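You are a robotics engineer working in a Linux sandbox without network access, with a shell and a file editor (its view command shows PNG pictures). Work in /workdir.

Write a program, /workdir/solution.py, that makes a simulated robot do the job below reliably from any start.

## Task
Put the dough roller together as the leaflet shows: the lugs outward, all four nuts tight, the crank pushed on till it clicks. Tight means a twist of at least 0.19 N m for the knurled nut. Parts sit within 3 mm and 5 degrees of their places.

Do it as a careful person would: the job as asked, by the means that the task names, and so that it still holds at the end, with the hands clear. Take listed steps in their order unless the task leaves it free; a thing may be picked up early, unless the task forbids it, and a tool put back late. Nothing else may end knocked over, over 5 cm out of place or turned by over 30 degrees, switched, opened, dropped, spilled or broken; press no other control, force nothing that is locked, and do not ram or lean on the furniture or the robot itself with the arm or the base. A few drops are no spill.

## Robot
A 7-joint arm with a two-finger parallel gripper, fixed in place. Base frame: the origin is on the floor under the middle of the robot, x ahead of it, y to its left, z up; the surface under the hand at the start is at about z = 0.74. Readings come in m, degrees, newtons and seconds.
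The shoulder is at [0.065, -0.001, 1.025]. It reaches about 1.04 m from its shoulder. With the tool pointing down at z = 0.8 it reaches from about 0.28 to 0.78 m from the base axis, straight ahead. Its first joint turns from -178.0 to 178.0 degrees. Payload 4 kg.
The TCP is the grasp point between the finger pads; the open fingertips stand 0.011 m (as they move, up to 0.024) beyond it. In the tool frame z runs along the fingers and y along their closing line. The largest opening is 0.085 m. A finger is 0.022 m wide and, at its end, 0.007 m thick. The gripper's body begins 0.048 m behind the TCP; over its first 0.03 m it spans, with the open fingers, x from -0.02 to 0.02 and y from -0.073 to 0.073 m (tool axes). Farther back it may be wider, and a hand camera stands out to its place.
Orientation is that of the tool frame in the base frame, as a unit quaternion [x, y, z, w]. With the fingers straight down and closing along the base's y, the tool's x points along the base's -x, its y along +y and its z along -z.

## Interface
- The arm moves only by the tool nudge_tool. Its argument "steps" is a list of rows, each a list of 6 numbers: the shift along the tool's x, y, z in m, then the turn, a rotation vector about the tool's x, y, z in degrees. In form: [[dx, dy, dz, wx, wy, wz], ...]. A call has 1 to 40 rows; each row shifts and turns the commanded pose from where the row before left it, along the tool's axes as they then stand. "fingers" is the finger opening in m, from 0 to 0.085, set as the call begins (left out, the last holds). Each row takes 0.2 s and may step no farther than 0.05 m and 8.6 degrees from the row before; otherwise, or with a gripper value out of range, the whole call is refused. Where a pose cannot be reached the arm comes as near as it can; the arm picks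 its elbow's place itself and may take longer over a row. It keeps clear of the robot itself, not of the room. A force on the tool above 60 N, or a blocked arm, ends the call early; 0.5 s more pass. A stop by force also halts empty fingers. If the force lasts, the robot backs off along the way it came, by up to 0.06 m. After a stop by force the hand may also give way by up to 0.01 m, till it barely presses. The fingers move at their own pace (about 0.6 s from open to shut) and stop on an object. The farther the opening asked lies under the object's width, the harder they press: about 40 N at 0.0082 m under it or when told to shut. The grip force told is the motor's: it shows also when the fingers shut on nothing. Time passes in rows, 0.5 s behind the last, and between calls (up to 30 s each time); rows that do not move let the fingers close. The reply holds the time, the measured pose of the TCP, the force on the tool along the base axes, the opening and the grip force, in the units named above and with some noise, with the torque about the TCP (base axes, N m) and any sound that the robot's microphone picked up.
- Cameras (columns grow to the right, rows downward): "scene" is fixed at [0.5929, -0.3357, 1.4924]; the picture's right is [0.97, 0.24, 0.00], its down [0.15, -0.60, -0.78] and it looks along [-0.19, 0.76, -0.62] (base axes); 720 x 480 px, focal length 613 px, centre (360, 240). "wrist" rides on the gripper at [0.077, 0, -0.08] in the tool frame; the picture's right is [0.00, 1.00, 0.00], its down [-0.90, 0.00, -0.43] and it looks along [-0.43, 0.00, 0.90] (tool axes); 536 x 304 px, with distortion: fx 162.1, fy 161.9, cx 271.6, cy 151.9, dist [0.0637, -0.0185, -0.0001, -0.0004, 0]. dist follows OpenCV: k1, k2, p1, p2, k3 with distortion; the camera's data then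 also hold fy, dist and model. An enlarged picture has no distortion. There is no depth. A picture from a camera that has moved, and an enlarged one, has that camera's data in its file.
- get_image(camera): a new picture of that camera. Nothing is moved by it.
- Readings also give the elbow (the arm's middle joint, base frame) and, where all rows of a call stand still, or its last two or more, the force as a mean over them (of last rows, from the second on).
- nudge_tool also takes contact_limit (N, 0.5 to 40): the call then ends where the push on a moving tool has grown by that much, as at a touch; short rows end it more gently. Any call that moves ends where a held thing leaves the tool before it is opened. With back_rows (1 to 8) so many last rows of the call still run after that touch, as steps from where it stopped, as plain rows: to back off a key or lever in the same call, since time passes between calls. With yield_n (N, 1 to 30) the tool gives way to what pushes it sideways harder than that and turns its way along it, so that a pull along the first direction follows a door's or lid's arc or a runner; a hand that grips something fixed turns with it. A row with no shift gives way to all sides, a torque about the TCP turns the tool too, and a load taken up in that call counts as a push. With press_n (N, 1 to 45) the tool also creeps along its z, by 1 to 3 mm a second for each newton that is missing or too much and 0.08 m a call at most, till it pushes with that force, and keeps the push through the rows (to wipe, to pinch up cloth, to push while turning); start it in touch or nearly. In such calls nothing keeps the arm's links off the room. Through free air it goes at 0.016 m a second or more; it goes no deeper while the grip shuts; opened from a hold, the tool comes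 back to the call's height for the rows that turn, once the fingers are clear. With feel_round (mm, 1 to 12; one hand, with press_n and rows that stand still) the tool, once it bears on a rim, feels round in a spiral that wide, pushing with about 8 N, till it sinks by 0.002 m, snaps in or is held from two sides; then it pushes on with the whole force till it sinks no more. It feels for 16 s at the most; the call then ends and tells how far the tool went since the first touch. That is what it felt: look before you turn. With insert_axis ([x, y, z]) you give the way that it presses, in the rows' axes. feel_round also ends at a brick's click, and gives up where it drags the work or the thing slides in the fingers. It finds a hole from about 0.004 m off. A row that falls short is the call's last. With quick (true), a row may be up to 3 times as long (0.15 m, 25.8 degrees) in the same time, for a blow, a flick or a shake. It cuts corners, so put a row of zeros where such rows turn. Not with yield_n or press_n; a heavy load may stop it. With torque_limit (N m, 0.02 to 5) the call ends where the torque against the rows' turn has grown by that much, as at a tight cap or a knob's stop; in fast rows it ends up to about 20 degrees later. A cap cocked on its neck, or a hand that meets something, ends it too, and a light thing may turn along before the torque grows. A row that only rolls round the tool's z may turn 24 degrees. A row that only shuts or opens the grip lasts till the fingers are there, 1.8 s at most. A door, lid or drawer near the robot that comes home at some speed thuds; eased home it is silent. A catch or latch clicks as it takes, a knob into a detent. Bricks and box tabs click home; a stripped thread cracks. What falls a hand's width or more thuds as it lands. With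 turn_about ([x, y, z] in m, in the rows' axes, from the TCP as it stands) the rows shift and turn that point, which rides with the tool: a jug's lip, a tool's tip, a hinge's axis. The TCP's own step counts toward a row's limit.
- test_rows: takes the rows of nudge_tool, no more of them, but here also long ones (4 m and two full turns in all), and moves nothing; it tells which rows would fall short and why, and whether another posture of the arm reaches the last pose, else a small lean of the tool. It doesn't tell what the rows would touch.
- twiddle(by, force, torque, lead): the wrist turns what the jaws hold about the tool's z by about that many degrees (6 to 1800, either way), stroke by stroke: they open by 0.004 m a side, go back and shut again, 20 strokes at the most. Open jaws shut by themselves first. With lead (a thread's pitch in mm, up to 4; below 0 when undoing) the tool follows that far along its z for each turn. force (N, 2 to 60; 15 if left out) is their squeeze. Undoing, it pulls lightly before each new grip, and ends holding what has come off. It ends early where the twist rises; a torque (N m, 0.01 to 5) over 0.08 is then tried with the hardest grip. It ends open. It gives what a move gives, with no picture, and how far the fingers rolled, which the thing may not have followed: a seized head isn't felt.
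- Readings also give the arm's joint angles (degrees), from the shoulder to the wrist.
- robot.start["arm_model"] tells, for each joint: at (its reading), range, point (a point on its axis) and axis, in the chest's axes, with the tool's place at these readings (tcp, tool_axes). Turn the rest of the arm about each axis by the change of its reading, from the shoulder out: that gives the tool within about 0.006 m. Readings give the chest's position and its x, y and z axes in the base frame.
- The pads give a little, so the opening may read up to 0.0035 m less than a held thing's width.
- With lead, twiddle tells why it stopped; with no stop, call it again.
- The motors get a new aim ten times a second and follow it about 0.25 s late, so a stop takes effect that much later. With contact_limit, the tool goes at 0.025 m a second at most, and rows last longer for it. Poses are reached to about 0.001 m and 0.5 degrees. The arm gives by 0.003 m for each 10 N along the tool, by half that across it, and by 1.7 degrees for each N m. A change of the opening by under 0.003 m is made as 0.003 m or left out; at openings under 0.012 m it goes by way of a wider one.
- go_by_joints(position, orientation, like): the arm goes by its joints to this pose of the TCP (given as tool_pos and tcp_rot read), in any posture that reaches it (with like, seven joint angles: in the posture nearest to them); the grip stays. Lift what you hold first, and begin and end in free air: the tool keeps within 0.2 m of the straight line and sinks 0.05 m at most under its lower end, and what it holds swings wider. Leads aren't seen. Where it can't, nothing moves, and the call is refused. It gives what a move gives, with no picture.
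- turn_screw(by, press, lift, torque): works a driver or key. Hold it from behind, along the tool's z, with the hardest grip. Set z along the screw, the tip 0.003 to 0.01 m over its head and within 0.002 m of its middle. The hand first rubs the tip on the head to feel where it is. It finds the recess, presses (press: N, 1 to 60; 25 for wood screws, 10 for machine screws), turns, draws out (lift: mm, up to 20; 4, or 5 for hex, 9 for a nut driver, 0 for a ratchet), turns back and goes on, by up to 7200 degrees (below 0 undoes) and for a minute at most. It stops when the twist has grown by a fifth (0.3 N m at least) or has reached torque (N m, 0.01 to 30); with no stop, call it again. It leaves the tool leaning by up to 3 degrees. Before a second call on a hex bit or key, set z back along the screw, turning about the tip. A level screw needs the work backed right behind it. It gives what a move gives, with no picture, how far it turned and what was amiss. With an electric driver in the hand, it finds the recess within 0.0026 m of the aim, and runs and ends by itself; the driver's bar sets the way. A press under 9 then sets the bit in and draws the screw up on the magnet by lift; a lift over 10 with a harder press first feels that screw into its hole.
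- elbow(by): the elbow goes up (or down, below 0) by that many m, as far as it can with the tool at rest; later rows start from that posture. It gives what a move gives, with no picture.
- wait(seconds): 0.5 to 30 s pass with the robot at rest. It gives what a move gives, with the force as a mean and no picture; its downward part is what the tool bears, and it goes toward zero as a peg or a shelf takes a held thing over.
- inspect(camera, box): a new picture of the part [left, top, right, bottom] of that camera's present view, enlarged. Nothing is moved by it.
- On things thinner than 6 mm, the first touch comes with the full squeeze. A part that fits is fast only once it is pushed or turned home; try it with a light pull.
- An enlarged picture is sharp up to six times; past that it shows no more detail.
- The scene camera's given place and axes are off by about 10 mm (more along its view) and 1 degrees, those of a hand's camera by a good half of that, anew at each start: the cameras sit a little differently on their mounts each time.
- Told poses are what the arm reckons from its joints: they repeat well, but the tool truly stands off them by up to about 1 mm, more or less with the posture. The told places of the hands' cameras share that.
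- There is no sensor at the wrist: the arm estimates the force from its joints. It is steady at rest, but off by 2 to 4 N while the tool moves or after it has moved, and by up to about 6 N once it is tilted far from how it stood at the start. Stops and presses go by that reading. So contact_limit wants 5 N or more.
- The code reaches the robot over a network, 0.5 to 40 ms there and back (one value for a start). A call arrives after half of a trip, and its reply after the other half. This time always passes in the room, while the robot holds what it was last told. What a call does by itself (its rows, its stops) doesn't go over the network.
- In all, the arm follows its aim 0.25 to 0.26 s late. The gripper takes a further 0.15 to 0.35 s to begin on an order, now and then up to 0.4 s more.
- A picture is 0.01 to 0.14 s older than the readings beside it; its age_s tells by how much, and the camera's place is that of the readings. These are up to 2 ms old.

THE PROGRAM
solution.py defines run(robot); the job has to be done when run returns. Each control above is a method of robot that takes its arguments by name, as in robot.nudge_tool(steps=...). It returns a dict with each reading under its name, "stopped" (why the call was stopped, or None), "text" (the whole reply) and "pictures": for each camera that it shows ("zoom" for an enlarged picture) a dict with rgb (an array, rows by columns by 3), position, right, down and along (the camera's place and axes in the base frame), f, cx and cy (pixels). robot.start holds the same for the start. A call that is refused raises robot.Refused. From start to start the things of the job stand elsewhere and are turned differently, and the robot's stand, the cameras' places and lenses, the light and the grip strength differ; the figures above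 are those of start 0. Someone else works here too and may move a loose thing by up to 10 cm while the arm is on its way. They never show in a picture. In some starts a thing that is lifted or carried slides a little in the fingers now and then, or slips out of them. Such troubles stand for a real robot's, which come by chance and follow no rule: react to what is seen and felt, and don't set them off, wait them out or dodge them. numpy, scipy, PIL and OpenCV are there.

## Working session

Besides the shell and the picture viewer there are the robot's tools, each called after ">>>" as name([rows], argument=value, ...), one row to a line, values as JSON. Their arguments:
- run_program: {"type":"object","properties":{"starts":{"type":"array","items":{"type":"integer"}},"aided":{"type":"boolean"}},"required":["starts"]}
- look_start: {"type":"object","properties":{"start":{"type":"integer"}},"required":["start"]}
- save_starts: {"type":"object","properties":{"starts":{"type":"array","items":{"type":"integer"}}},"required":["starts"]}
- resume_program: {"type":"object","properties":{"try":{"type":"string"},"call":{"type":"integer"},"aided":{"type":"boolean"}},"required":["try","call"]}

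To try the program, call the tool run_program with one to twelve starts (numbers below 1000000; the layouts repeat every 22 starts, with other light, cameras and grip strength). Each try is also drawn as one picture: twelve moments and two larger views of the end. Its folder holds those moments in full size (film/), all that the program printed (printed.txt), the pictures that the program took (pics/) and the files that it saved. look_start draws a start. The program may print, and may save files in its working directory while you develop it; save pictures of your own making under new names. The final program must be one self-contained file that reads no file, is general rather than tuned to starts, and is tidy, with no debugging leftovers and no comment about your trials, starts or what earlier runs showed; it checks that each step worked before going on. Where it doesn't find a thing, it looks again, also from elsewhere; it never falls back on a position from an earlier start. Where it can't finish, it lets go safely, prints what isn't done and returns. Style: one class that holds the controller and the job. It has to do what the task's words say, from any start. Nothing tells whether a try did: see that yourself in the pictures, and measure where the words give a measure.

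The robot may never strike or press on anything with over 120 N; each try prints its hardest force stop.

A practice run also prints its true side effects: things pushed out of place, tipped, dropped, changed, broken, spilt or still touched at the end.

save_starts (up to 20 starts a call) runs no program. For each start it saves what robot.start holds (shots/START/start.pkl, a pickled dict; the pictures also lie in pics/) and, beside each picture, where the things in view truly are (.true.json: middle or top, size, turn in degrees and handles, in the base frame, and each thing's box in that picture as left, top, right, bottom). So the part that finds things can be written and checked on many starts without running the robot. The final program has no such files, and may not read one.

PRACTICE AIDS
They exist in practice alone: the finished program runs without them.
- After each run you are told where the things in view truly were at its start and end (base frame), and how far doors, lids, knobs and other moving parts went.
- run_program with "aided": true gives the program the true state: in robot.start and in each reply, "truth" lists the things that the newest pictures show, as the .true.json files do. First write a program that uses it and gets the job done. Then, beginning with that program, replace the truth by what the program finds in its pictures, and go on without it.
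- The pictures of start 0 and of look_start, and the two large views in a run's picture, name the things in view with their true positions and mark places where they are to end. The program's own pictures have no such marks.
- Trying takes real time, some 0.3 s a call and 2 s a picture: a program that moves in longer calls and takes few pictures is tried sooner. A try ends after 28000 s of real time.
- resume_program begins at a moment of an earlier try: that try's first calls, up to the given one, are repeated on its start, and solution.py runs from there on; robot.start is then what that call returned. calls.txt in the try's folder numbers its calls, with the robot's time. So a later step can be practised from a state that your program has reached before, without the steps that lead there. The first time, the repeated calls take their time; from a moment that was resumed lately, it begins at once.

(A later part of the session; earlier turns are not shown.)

```bash
cd /workdir && wc -l src/*.py
```

```text
   20 src/a_head.py
  198 src/b_geom.py
  129 src/c_models.py
  354 src/d_vision.py
  221 src/e_plan.py
  913 src/f_job.py
 1835 total
```

```bash
cd /workdir && cat src/a_head.py src/b_geom.py src/c_models.py
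```

```text
"""Puts the dough roller together as its leaflet shows.

Every thing is modelled as a few convex solids. The models serve three ends: their edges are fitted
to the pictures of the hand camera, they hide one another in those pictures, and they keep the hand
clear of the room. Lengths are in metres unless marked mm; poses are 4 x 4 matrices.
"""
import re
from functools import lru_cache
from heapq import heappop, heappush
from itertools import product
from types import SimpleNamespace as Record

import cv2
import numpy as np
from scipy.spatial import ConvexHull
from scipy.spatial.transform import Rotation

MM = 0.001
UP = np.array([0.0, 0.0, 1.0])
COLOURS = ("green", "red", "brass", "pale", "black", "wood")


# ---------------------------------------------------------------- poses

def shift(x=0.0, y=0.0, z=0.0):
    pose = np.eye(4)
    pose[:3, 3] = x, y, z
    return pose


def turn(axis, degrees):
    i, j = {"x": (1, 2), "y": (2, 0), "z": (0, 1)}[axis]
    c, s = np.cos(np.radians(degrees)), np.sin(np.radians(degrees))
    pose = np.eye(4)
    pose[i, i], pose[i, j], pose[j, i], pose[j, j] = c, -s, s, c
    return pose


def twist(vector):
    """The pose of a shift and a rotation vector (radians)."""
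    pose = shift(*vector[:3])
    pose[:3, :3] = cv2.Rodrigues(np.array(vector[3:], float))[0]
    return pose


def inverse(pose):
    back = np.eye(4)
    back[:3, :3] = pose[:3, :3].T
    back[:3, 3] = -pose[:3, :3].T @ pose[:3, 3]
    return back


def carry(pose, points):
    return np.asarray(points, float) @ pose[:3, :3].T + pose[:3, 3]


def rotation_vector(matrix):
    return cv2.Rodrigues(matrix[:3, :3])[0][:, 0]


def gap(a, b):
    """How far two poses lie apart: (metres, degrees)."""
    return (np.linalg.norm(a[:3, 3] - b[:3, 3]),
            np.degrees(np.linalg.norm(rotation_vector(a[:3, :3].T @ b[:3, :3]))))


def wrap(degrees):
    return (degrees + 180.0) % 360.0 - 180.0


def heading(vector):
    return np.degrees(np.arctan2(vector[1], vector[0]))


def angle_between(a, b):
    return np.degrees(np.arccos(np.clip(np.dot(a, b), -1, 1)))


def unit(vector):
    return np.asarray(vector, float) / np.linalg.norm(vector)


def blend(a, b, share):
    """The pose that lies this share of the way from a to b."""
    pose = twist(np.r_[0, 0, 0, rotation_vector(b[:3, :3] @ a[:3, :3].T) * share]) @ a
    pose[:3, 3] = a[:3, 3] + (b[:3, 3] - a[:3, 3]) * share
    return pose


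def between(a, b, step, degrees=6.0):
    """Poses in even steps from a (left out) to b."""
    distance, angle = gap(a, b)
    count = int(max(1, np.ceil(distance / step), np.ceil(angle / degrees)))
    return [blend(a, b, k / count) for k in range(1, count + 1)]


# ---------------------------------------------------------------- solids (given in mm)

def box(xs, ys, zs, bevel=0.0):
    corners = np.array(list(product(sorted(xs), sorted(ys), sorted(zs))), float)
    if not bevel:
        return corners
    inward = np.sign(corners.mean(0) - corners) * bevel
    return np.vstack([corners + inward * (1 - np.eye(3)[axis]) for axis in range(3)])


def lathe(profile, axis, at=(0.0, 0.0), sides=32):
    """A turned solid; profile holds (place along the axis, radius)."""
    angle = (np.arange(sides) + 0.5) * 2 * np.pi / sides
    grow = 3 / (2 + np.cos(np.pi / sides))
    points = np.vstack([np.c_[np.full(sides, float(along)), at[0] + grow * radius * np.cos(angle),
                              at[1] + grow * radius * np.sin(angle)] for along, radius in profile])
    return points if axis == "x" else points[:, [1, 2, 0]]


def slab(outline, xs):
    """An outline in y and z, drawn out along x."""
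    return np.array([(x, y, z) for x in xs for y, z in outline], float)


def rim(x, y, z, radius, up):
    """The edge of a round hole in a level face."""
    angle = np.linspace(0, 2 * np.pi, 17)
    points = np.c_[x + radius * np.cos(angle), y + radius * np.sin(angle), np.full(17, z)]
    points[:, :2] += (points[:, :2] - (x, y)) * 0.02
    return [(a, b, (0, 0, up)) for a, b in zip(points, points[1:])]


def facets(points):
    """The planes of a convex solid, and its edges with the normals of their two faces."""
    hull = ConvexHull(points)
    planes = hull.equations
    edges = []
    for i, (corners, others) in enumerate(zip(hull.simplices, hull.neighbors)):
        for k, j in enumerate(others):
            if i < j and planes[i, :3] @ planes[j, :3] < 0.99999:
                a, b = points[np.delete(corners, k)]
                edges.append((a, b, planes[i, :3], planes[j, :3]))
    return planes[np.unique(planes.round(6), axis=0, return_index=True)[1]], edges


def make_shape(solids, colours=("black",), lines=(), hollow=None, spacing=1.5, inset=1.2):
    """A shape from convex solids; the last colour named goes for the remaining ones.

    lines are further edges on its faces; hollow tells which points are cut away; inset is how far
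    inside its outline it shows its own colour.
    """
    planes, rows = [], []
    found = [facets(np.asarray(points, float) * MM) for points in solids]
    drawn = [(np.array(a) * MM, np.array(b) * MM, np.array(n, float), np.array(n, float))
             for a, b, n in lines]
    for owner, (faces, edges) in enumerate(found + [(None, drawn)]):
        if faces is not None:
            planes.append(faces)
        for a, b, first, second in edges:
            length = np.linalg.norm(b - a)
            count = max(1, round(length / (spacing * MM)))
            kind = 2 if faces is None else int(first @ second < 0.68)
            rest = np.r_[(b - a) / length, first, second, kind, owner, length / count]
            rows += [np.r_[a + (b - a) * (k + 0.5) / count, rest] for k in range(count)]
    rows = np.array(rows)
    shape = Record(planes=np.vstack(planes), corners=[np.asarray(p, float) * MM for p in solids],
                   first=np.cumsum([0] + [len(p) for p in planes[:-1]]), inset=inset * MM)
    buried = distances(shape, rows[:, :3]) < 0.02 * MM
    buried &= rows[:, 13:14] != np.arange(len(solids))
    keep = ~buried.any(1)
    if hollow:
        keep &= ~hollow(rows[:, :3] / MM)
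    rows = rows[keep | (rows[:, 12] == 2)]
    shape.points, shape.tangents = rows[:, :3], rows[:, 3:6]
    shape.left, shape.right = rows[:, 6:9], rows[:, 9:12]
    shape.sharp, shape.lengths = rows[:, 12] > 0, rows[:, 14]
    shape.tints = [colours[min(k, len(colours) - 1)] for k in range(len(solids) + 1)]
    shape.colours = np.array([COLOURS.index(name) for name in shape.tints])[rows[:, 13].astype(int)]
    shape.vertices = corners = np.vstack(shape.corners)
    shape.low, shape.high = corners.min(0), corners.max(0)
    shape.middle = (shape.low + shape.high) / 2
    shape.radius = np.linalg.norm(corners - shape.middle, axis=1).max()
    probes = np.vstack([corners, shape.points])
    shape.probes = probes[np.unique((probes / (3 * MM)).round(), axis=0, return_index=True)[1]]
    return shape


def distances(shape, points):
    """For each point and solid, how far the point lies outside of the solid's planes."""
    return np.maximum.reduceat(points @ shape.planes[:, :3].T + shape.planes[:, 3], shape.first, 1)


def hidden(shape, points, eye):
    """Which points the shape hides from the eye (all in the shape's frame)."""
    start = points @ shape.planes[:, :3].T + shape.planes[:, 3] + 0.05 * MM
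    slope = shape.planes[:, :3] @ eye + shape.planes[:, 3] + 0.05 * MM - start
    slope[slope == 0] = 1e-12
    cross = -start / slope
    enter = np.maximum.reduceat(np.where(slope < 0, cross, 0.0), shape.first, 1)
    leave = np.minimum.reduceat(np.where(slope > 0, cross, 1.0), shape.first, 1)
    return (np.maximum(enter, 0) < np.minimum(leave, 1)).any(1)


def lowest(shape, pose):
    return (shape.vertices @ pose[2, :3]).min() + pose[2, 3]


def clearance(shape, pose, others, enough=0.02):
    """The least distance between a shape and other (shape, pose) pairs, up to enough."""
    least = enough
    for other, place in others:
        relative = inverse(place) @ pose
        if np.linalg.norm(carry(relative, shape.middle) - other.middle) > shape.radius + other.radius + least:
            continue
        for points, solid in ((carry(relative, shape.probes), other),
                              (carry(inverse(relative), other.probes), shape)):
            points = points[((points > solid.low - least) & (points < solid.high + least)).all(1)]
            if len(points):
                least = min(least, distances(solid, points).min())
        if least <= 0:
            break
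    return least


# ---------------------------------------------------------------- the things (mm)
# The frame's x runs along the rollers toward the crank, its y from the low board to the high one.
# A block's x points to its lug. Rollers and the crank have their origin on the shaft's axis.

CHEEK, STUD, POST_TOP, STUD_TOP = 97.0, 29.0, 156.0, 182.0
SHAFT_END, BORE = 148.0, 16.0
BLOCKS = {"bush": (20.0, 0.6, 12.8), "spacer": (46.0, 17.0, 29.0), "pressure block": (20.0, 7.0, 19.4)}
ROLLERS = {"driving roller": SHAFT_END, "idle roller": 110.0}
COLOUR_OF = {"bush": "brass", "spacer": "pale", "pressure block": "red", "bridge": "green", "nut": "black",
             "crank": "green", "driving roller": "pale", "idle roller": "pale"}
CRADLE_AXIS, CRADLE_LANE = 34.0, 45.0


def frame_shape():
    solids = [slab([(31.3, 105.2), (113.6, 125.7), (115.0, 119.9), (32.7, 99.4)], (-88.8, 88.8)),
              slab([(-68.0, 36.7), (-27.4, 65.2), (-24.0, 60.3), (-64.6, 31.8)], (-88.8, 88.8))]
    solids += [lathe([(POST_TOP - 0.1, 3), (STUD_TOP - 1.6, 3), (STUD_TOP - 0.1, 1.9)], "z", at, 12)
               for at in product((-CHEEK, CHEEK), (-STUD, STUD))]
    solids.append(box((-111.8, 111.8), (-59.8, 59.8), (0, 9.8), 1.0))
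    for side in (-1, 1):
        xs = side * CHEEK + np.array([-7.95, 7.95])
        solids.append(box(xs, (-39.9, 39.9), (9.8, 70.1), 0.6))
        solids += [box(xs, (end * 12.45, end * 39.9), (70.1, POST_TOP - 0.1), 0.6) for end in (-1, 1)]
    return make_shape(solids, ["wood"] * 2 + ["pale"] * 4 + ["green"], spacing=2.5)


def block_shape(kind):
    height, lug_low, lug_high = BLOCKS[kind]
    solids = [box((8.5, 13.25), (-18, 18), (0, height)), box((-13.25, -8.5), (-18, 18), (0, height)),
              box((-8.5, 8.5), (-12, 12), (0, height)),
              box((13.25, 31), (-7.45, 7.45), (lug_low, lug_high), 0.8)]
    grooves = {"bush": [(height, 1)], "spacer": [(height, 1), (0, -1)], "pressure block": [(0, -1)]}[kind]
    lines = [((-13.25, y, z), (13.25, y, z), (0, 0, up)) for z, up in grooves for y in (-6.33, 6.33)]
    for (z, up), x in product(grooves, (-13.25, 13.25)):
        arc = [(x, 6.33 * np.cos(a), z - up * 6.33 * np.sin(a)) for a in np.linspace(0, np.pi, 9)]
        lines += [(a, b, (np.sign(x), 0, 0)) for a, b in zip(arc, arc[1:])]

    def hollow(points):
        return np.any([np.hypot(points[:, 1], points[:, 2] - z) < 6.4 for z, _ in grooves], axis=0)

    return make_shape(solids, [COLOUR_OF[kind]], lines, hollow, 1.0)


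def roller_solids(end, phase):
    tooth = slab([(-3.0, 20), (3.0, 20), (1.3, 25.3), (-1.3, 25.3)], (-82.5, -70.8))
    return [lathe([(-69.2, 22), (69.2, 22)], "x", sides=40), lathe([(69.2, 11), (82, 11)], "x", sides=24),
            lathe([(82, 6), (end - 1.5, 6), (end - 0.2, 4.8)], "x", sides=16),
            lathe([(-110, 4.8), (-108.7, 6), (-82.5, 6)], "x", sides=16),
            lathe([(-82.5, 20.6), (-70.8, 20.6)], "x", sides=16)
            ] + [carry(turn("x", 22.5 * k + phase), tooth) for k in range(16)]


def cradle_shape():
    solids = [box((-104, 104), (-72, 72), (0, 6))]
    for side in (-1, 1):
        xs = side * 90, side * 104
        solids.append(box(xs, (-75, 75), (6, 28), 0.7))
        solids += [box(xs, (y + way * 7, y + way * 15), (28, 37), 0.7) for y in (-45, 45) for way in (-1, 1)]
    return make_shape(solids, ["wood"], spacing=2.5)


def bridge_shape():
    bends = np.radians(np.arange(0, 91, 22.5))
    outline = [(sx * (5.9 + 5.1 * np.cos(a)), sy * (36.9 + 5.1 * np.sin(a)))
               for sx in (-1, 1) for sy in (-1, 1) for a in bends]
    holes = [line for y in (-STUD, STUD) for z, up in ((0, -1), (12, 1)) for line in rim(0, y, z, 3.4, up)]
    return make_shape([[(x, y, z) for x, y in outline for z in (0, 12)]], ["green"], holes, spacing=1.0)


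def nut_shape():
    return make_shape([lathe([(4.8, 13.1), (16, 13.1)], "z"), lathe([(0, 7), (4.8, 7)], "z", sides=24)],
                      ["black"], rim(0, 0, 16, 3.3, 1) + rim(0, 0, 0, 3.3, -1), spacing=1.0)


def crank_shape():
    return make_shape([lathe([(0, 12.05), (25.8, 12.05)], "x"), box((17.6, 25.7), (0, 71.8), (-6.2, 6.2), 1.0),
                       lathe([(25.7, 7.9), (31.5, 12.05), (81, 12.05), (86.8, 7.9)], "x", (65.8, 0))],
                      ["green", "green", "wood"], spacing=1.2)


def leaflet_shape():
    sheet = carry(turn("x", 60), box((-210, 210), (0, 297), (0, 3)))
    return make_shape([sheet], ["pale"], spacing=5.0)


@lru_cache(None)
def shape_of(kind):
    if kind in BLOCKS:
        return block_shape(kind)
    if kind in ROLLERS:
        return make_shape(roller_solids(ROLLERS[kind], 11.25 * (kind == "idle roller")),
                          ["pale"] * 4 + ["black"], spacing=2.0, inset=6.0)
    return {"frame": frame_shape, "cradle": cradle_shape, "bridge": bridge_shape, "nut": nut_shape,
            "crank": crank_shape, "leaflet": leaflet_shape}[kind]()


def finger_rise(opening):
    """How far the fingers move forward as they close to this opening (mm)."""
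    return np.sqrt(57.5 ** 2 - (37 - (85 - opening) / 2) ** 2) - 44.0


@lru_cache(None)
def hand_shape(opening, whole=True):
    """The fingers at this opening (mm) in the tool's frame; whole adds body, cameras and wrist."""
    half, rise = opening / 2, finger_rise(opening)
    swing = np.radians(40.1) - np.arcsin((half - 5.5) / 57.5)
    knee = np.array([30.6, -83.5]) + 31.8 * np.array([np.cos(swing - 0.13), np.sin(swing - 0.13)])
    heel, joint = np.array([half + 25.7, rise - 40]), np.array([half + 7.7, rise - 33.5])

    def link(a, b, radius, width):
        ring = radius * np.array([(np.cos(t), np.sin(t)) for t in np.arange(8) * np.pi / 4])
        return slab(np.vstack([a + ring, b + ring]), (-width, width))

    finger = [box((-11, 11), (half, half + 7.5), (rise - 26.5, rise + 11)),
              slab([(half + 7.5, rise), (half + 12.5, rise - 3), (half + 2, rise - 27), (half + 4, rise - 39),
                    heel + (-2, -6), heel + (6, -1), heel + (4, 5)], (-8, 8)),
              link(joint, np.array([13.2, -77.5]), 6, 19.5), link(heel, knee, 6.5, 13.5),
              link(knee, np.array([30.6, -83.5]), 6.5, 8)]
    solids = finger + [points * (1, -1, 1) for points in finger]
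    solids.append(np.vstack([box((-11, 11), (-16, 16), (-48, -49)), box((-20, 20), (-19, 19), (-53, -78))]))
    solids.append(np.vstack([box((-18, 18), (-19, 19), (-63, -64)), lathe([(-85, 37.5), (-105, 38)], "z", sides=12)]))
    if whole:
        solids += [lathe([(-105, 38), (-150, 39)], "z", sides=12), lathe([(-150, 42), (-260, 46)], "z", sides=12),
                   box((-58, -36), (-20, 20), (-133, -88)), box((36, 74), (-47, 47), (-166, -132)),
                   box((36, 70), (-8, 8), (-115, -95)),
                   carry(shift(77, 0, -80) @ turn("y", -25.4), box((-16, 16), (-16, 16), (-28, 2)))]
    return make_shape(solids, spacing=3.0)
```

```bash
cd /workdir && cat src/e_plan.py
```

```text
# ---------------------------------------------------------------- the arm

def measure_arm(start):
    """The arm's shoulder, its three lengths, and its joint limits less a margin."""
    model = start["arm_model"]
    points = np.array(model["point"] + [model["tcp"]]) + start["chest position"]
    upper, fore, hand = np.linalg.norm(np.diff(points[1::2], axis=0), axis=1)
    limits = np.array(model["range"]) + np.array([8, 6, 6, 6, 6, 5, 12])[:, None] * (1, -1)
    return Record(shoulder=np.r_[points[0, :2], points[1, 2]], upper=upper, fore=fore, hand=hand, limits=limits)


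def posture(arm, tool):
    """The joint angles that reach a tool pose with the elbow up, or None."""
    way = tool[:3, 3] - arm.hand * tool[:3, 2] - arm.shoulder
    span = np.linalg.norm(way)
    cosine = (span ** 2 - arm.upper ** 2 - arm.fore ** 2) / (2 * arm.upper * arm.fore)
    if abs(cosine) >= 1 or np.hypot(*way[:2]) < 0.19:
        return None
    bend = np.arccos(cosine)
    pitch = np.arccos(way[2] / span) - np.arctan2(arm.fore * np.sin(bend), arm.upper + arm.fore * cosine)
    swing, pitch, bend = heading(way), np.degrees(pitch), np.degrees(bend)
    rest = (turn("z", swing) @ turn("y", pitch + bend))[:3, :3].T @ tool[:3, :3]
    side, fold, roll = heading(rest[:, 2]), angle_between(rest[:, 2], UP), heading(rest[2] * (1, -1, 0))
    if abs(side) > 90:
        side, fold, roll = side + 180, -fold, roll + 180
    joints = wrap(np.array([swing, pitch, 0, bend, -side, fold, -roll]))
    return joints if ((joints > arm.limits[:, 0]) & (joints < arm.limits[:, 1])).all() else None


def tool_at(arm, joints):
    """The tool pose at these joint angles."""
    pose = shift(*arm.shoulder)
    for (twist_by, fold_by), length in zip(np.reshape(joints[:6], (3, 2)) * [(1, 1), (-1, 1), (-1, 1)],
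                                           (arm.upper, arm.fore, arm.hand)):
        pose = pose @ turn("z", twist_by) @ turn("y", fold_by) @ shift(z=length)
    return pose @ turn("z", 180 - joints[6])


def strain(arm, tool, turning=False):
    """How awkward a tool pose is for the arm, where the wrist may have to turn a nut; infinite out of reach."""
    joints = posture(arm, tool)
    if joints is None:
        return np.inf
    roll = 0.1 * abs(joints[6] - 80) if turning else 0.03 * abs(joints[6])
    return (0.15 * angle_between(tool[:3, 2], -UP) + roll + 0.6 * max(0, 35 - joints[3])
            + 0.4 * max(0, 20 - abs(joints[5])))


def link_points(arm, tool, joints):
    """Points along the middle of the wrist and the forearm."""
    wrist = tool[:3, 3] - arm.hand * tool[:3, 2]
    elbow = arm.shoulder + arm.upper * (turn("z", joints[0]) @ turn("y", joints[1]))[:3, 2]
    return np.vstack([wrist + 0.03 * tool[:3, 2], np.linspace(wrist, elbow, 10)])


def way_up(arm, tool, legs, top):
    """Tool poses along these legs and then up to the height top, keeping within reach; or None."""
    poses = [tool]
    for leg in legs:
        poses.append(shift(*leg) @ poses[-1])
    if any(posture(arm, pose) is None for pose in poses):
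        return None
    while poses[-1][2, 3] < top - MM:
        raised = shift(z=min(0.03, top - poses[-1][2, 3])) @ poses[-1]
        outward = unit((raised[:3, 3] - arm.hand * raised[:3, 2] - arm.shoulder) * (1, 1, 0))
        for step in np.r_[0:-0.05:-0.004, 0.004:0.03:0.004]:
            joints = posture(arm, shift(*outward * step) @ raised)
            if joints is not None and joints[3] > 20:
                break
        else:
            return None
        poses.append(shift(*outward * step) @ raised)
    return poses


def room_along(arm, poses, bodies, obstacles, enough):
    """The least distance of the forearm and of bodies that ride on the tool from the obstacles."""
    least = enough
    for a, b in zip(poses[:1] + poses, poses):
        for tool, (shape, pose) in product(between(a, b, 0.008), bodies):
            least = clearance(shape, tool @ pose, obstacles, least)
            if least <= 0:
                return least
    for tool in poses:
        points = link_points(arm, tool, posture(arm, tool))
        for shape, pose in obstacles:
            if shape.radius > 0.15:
                least = min(least, distances(shape, carry(inverse(pose), points)).min() - 0.05)
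    return least


def wriggle(arm, part, grip, obstacles):
    """Short legs along the roomiest way by which the hand, with or without a part, gets up out of a tight place."""
    tool, hand = part.pose @ grip.pose, hand_shape(round(grip.width + 6))
    across = unit(tool[:3, 1] * (1, 1, 0))
    steps = np.array([0.009 * across, 0.009 * np.cross(UP, across), 0.006 * UP])
    heap, seen = [(-6, 0, [(0, 0, 0)])], set()
    while heap and len(seen) < 3000:
        worst, _, cells = heappop(heap)
        if cells[-1][2] >= 24:
            return list(np.diff(cells, axis=0) @ steps)
        for move in product((0, -1, 1), (0, -1, 1), (1, 0)):
            cell = tuple(np.add(cells[-1], move))
            if cell[2] and cell not in seen:
                seen.add(cell)
                moved = shift(*cell @ steps)
                joints = posture(arm, moved @ tool)
                if (joints is not None and joints[3] > 15
                        and clearance(hand, moved @ tool, [(part.shape, part.pose)], MM) > 0.5 * MM):
                    room = int(min(clearance(hand, moved @ tool, obstacles, 6.5 * MM),
                                   clearance(part.shape, moved @ part.pose, obstacles, 6.5 * MM) + MM) / MM)
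                    if room >= 2:
                        heappush(heap, (max(worst, -room), -cell[2], cells + [cell]))
    return None


# ---------------------------------------------------------------- grips, seats and rests

def grip_lines(kind):
    """Where a part can be pinched: (middle and closing line as a pose's origin and y, width in mm,
    how far the fingertips go past the middle in mm, cost, whether the part can be fitted so)."""
    def at(x, y, z):
        return shift(x * MM, y * MM, z * MM)

    along_x, along_z = turn("z", 90), turn("x", 90)
    if kind in BLOCKS:
        height, lug_low, lug_high = BLOCKS[kind]
        lug = (lug_low + lug_high) / 2
        return [(at(8.9, 0, lug) @ along_x, 44.2, 6, 0, True), (at(27.2, 0, lug), 14.9, 4.5, 14, True),
                (at(31, 0, lug), 14.9, 4.5, 30, True),
                (at(0, 0, height / 2), 36, 6, 8, False), (at(0, 0, height / 2) @ along_z, height, 6, 8, False)]
    if kind in ROLLERS:
        return [(at(-2, 0, 0) @ turn("x", spin), 44, 6.5, 0, True) for spin in np.arange(0, 180, 5.625)]
    if kind == "nut":
        return [(at(0, 0, 10.4) @ turn("z", spin), 26.2, 4.3, 0, True) for spin in range(0, 180, 15)]
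    if kind == "bridge":
        return [(at(0, y, 6) @ along_x, 22, 1.5, abs(y) / 6, abs(y) < 30) for y in (0, -24, 24, -36, 36)] + [
            (at(0, 0, 6) @ along_z, 12, 4.5, 0, False)]
    return [(at(21.6, 33, 0) @ along_x, 8.1, 8, 3, False), (at(21.6, 33, 0) @ along_z, 12.4, 7, 3, False)] + [
        (at(*middle, 0) @ turn("x", spin), 24.1, 8, cost, cost < 5 and spin == 0)
        for middle, cost in (((4.5, 0), 0), ((1.5, 0), 2), ((45, 65.8), 10)) for spin in range(0, 180, 30)]


def rise_for(width, tool, table):
    """How far the tool has to rise to keep the fingertips off the table, shut on this width or just off it."""
    return max(0, table + 2 * MM - min(lowest(hand_shape(round(width + slack)), tool) for slack in (0, 6)))


def grips_for(kind, pose, table, askew=False):
    """The grips on a lying part that keep the fingertips off the table; pose is the tool's in the part."""
    found = []
    for (line, width, beyond, cost, fits), flip, pitch in product(grip_lines(kind), (0, 180), range(0, 360, 5)):
        tool = pose @ line @ turn("x", flip) @ turn("y", pitch)
        slant = 0 if kind in ROLLERS else abs(tool[2, 1])
        if tool[2, 2] > -0.42 or slant > (0.75 if askew else 0.2):
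            continue
        tool = tool @ shift(z=(beyond - 11 - finger_rise(width)) * MM)
        up = unit(UP - tool[2, 1] * tool[:3, 1])
        rise = rise_for(width, tool, table) / up[2]
        if rise > 9 * MM:
            continue
        held = inverse(pose) @ shift(*up * rise) @ tool
        skew = angle_between(held[:3, 2], -UP) if kind == "nut" else 0
        unseen = max(0, -carry(inverse(held), shape_of(kind).middle)[0])
        found.append(Record(pose=held, width=width, cost=cost + 30 * slant + (rise + 0.8 * unseen) / MM,
                            fits=fits and skew < 11, skew=skew))
    return found


def seats_for(kind):
    """For each part of a kind its seat in the frame, and its way in (backward from the seat, in mm)."""
    sides = [shift(-CHEEK * MM) @ turn("z", 180), shift(CHEEK * MM)]
    if kind == "nut":
        return [(side @ shift(0, y * MM, 0.168), (0, 0, 18)) for side in sides for y in (-STUD, STUD)]
    if kind == "crank":
        return [(shift((SHAFT_END - BORE) * MM, 0, 0.090), (BORE + 4, 0, 0))]
    height, entry = {"bush": (70, 90), "driving roller": (90, 78), "spacer": (90, 70), "idle roller": (136, 32),
                     "pressure block": (136, 27), "bridge": (POST_TOP, 30)}[kind]
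    return [(side @ shift(z=height * MM), (0, 0, entry)) for side in ([np.eye(4)] if kind in ROLLERS else sides)]


def twins(kind):
    """The turns of a part in its seat that come to the same."""
    axis, step = {"nut": ("z", 15), "bridge": ("z", 180), "crank": ("x", 10), "driving roller": ("x", 22.5),
                  "idle roller": ("x", 22.5)}.get(kind, ("z", 360))
    return [turn(axis, angle) for angle in np.arange(0, 360, step)]


def grounded(shape, pose):
    """The pose, turned like this one, in which a shape stands on the origin."""
    return shift(*-carry(pose, shape.middle)[:2], -lowest(shape, pose)) @ pose


def rests(kind):
    """The ways in which a part can lie on the table, the upright one first."""
    if kind in BLOCKS:
        turns = [np.eye(4), turn("x", 90), turn("x", -90), turn("y", -90), turn("x", 180)]
    elif kind in ROLLERS:
        turns = [turn("y", 1.3)]
    else:
        turns = [turn("x", angle) for angle in {"nut": (0, 90, 180), "bridge": (0, 90), "crank": (0, 180)}[kind]]
    return [grounded(shape_of(kind), pose) for pose in turns]


def lying_poses(kind, spot, table, level):
    """Poses in which a part may lie at a spot: upright, in its other rests, or askew on something."""
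    shape = shape_of(kind)
    lying = [shift(z=CRADLE_AXIS * MM)] * (kind in ROLLERS) + rests(kind)
    yaws = range(0, 360, 4 if kind in ROLLERS else 9)
    poses = [shift(*spot[:2], table) @ turn("z", yaw) @ rest for rest in lying[:1 if level else None]
             for yaw in ([0] if kind == "nut" and abs(rest[2, 2]) > 0.9 else yaws)]
    if level:
        return poses
    if kind in ROLLERS:
        turns = [turn("z", yaw) @ turn("y", tilt) for yaw in yaws for tilt in (-24, -12, 0, 12, 24)]
    else:
        vectors = Rotation.random(400 if kind == "nut" else 3000, 0).as_rotvec()
        turns = [twist(np.r_[0, 0, 0, vector]) for vector in vectors]
    return poses + [shift(*spot) @ turned @ shift(*-shape.middle) for turned in turns]
```

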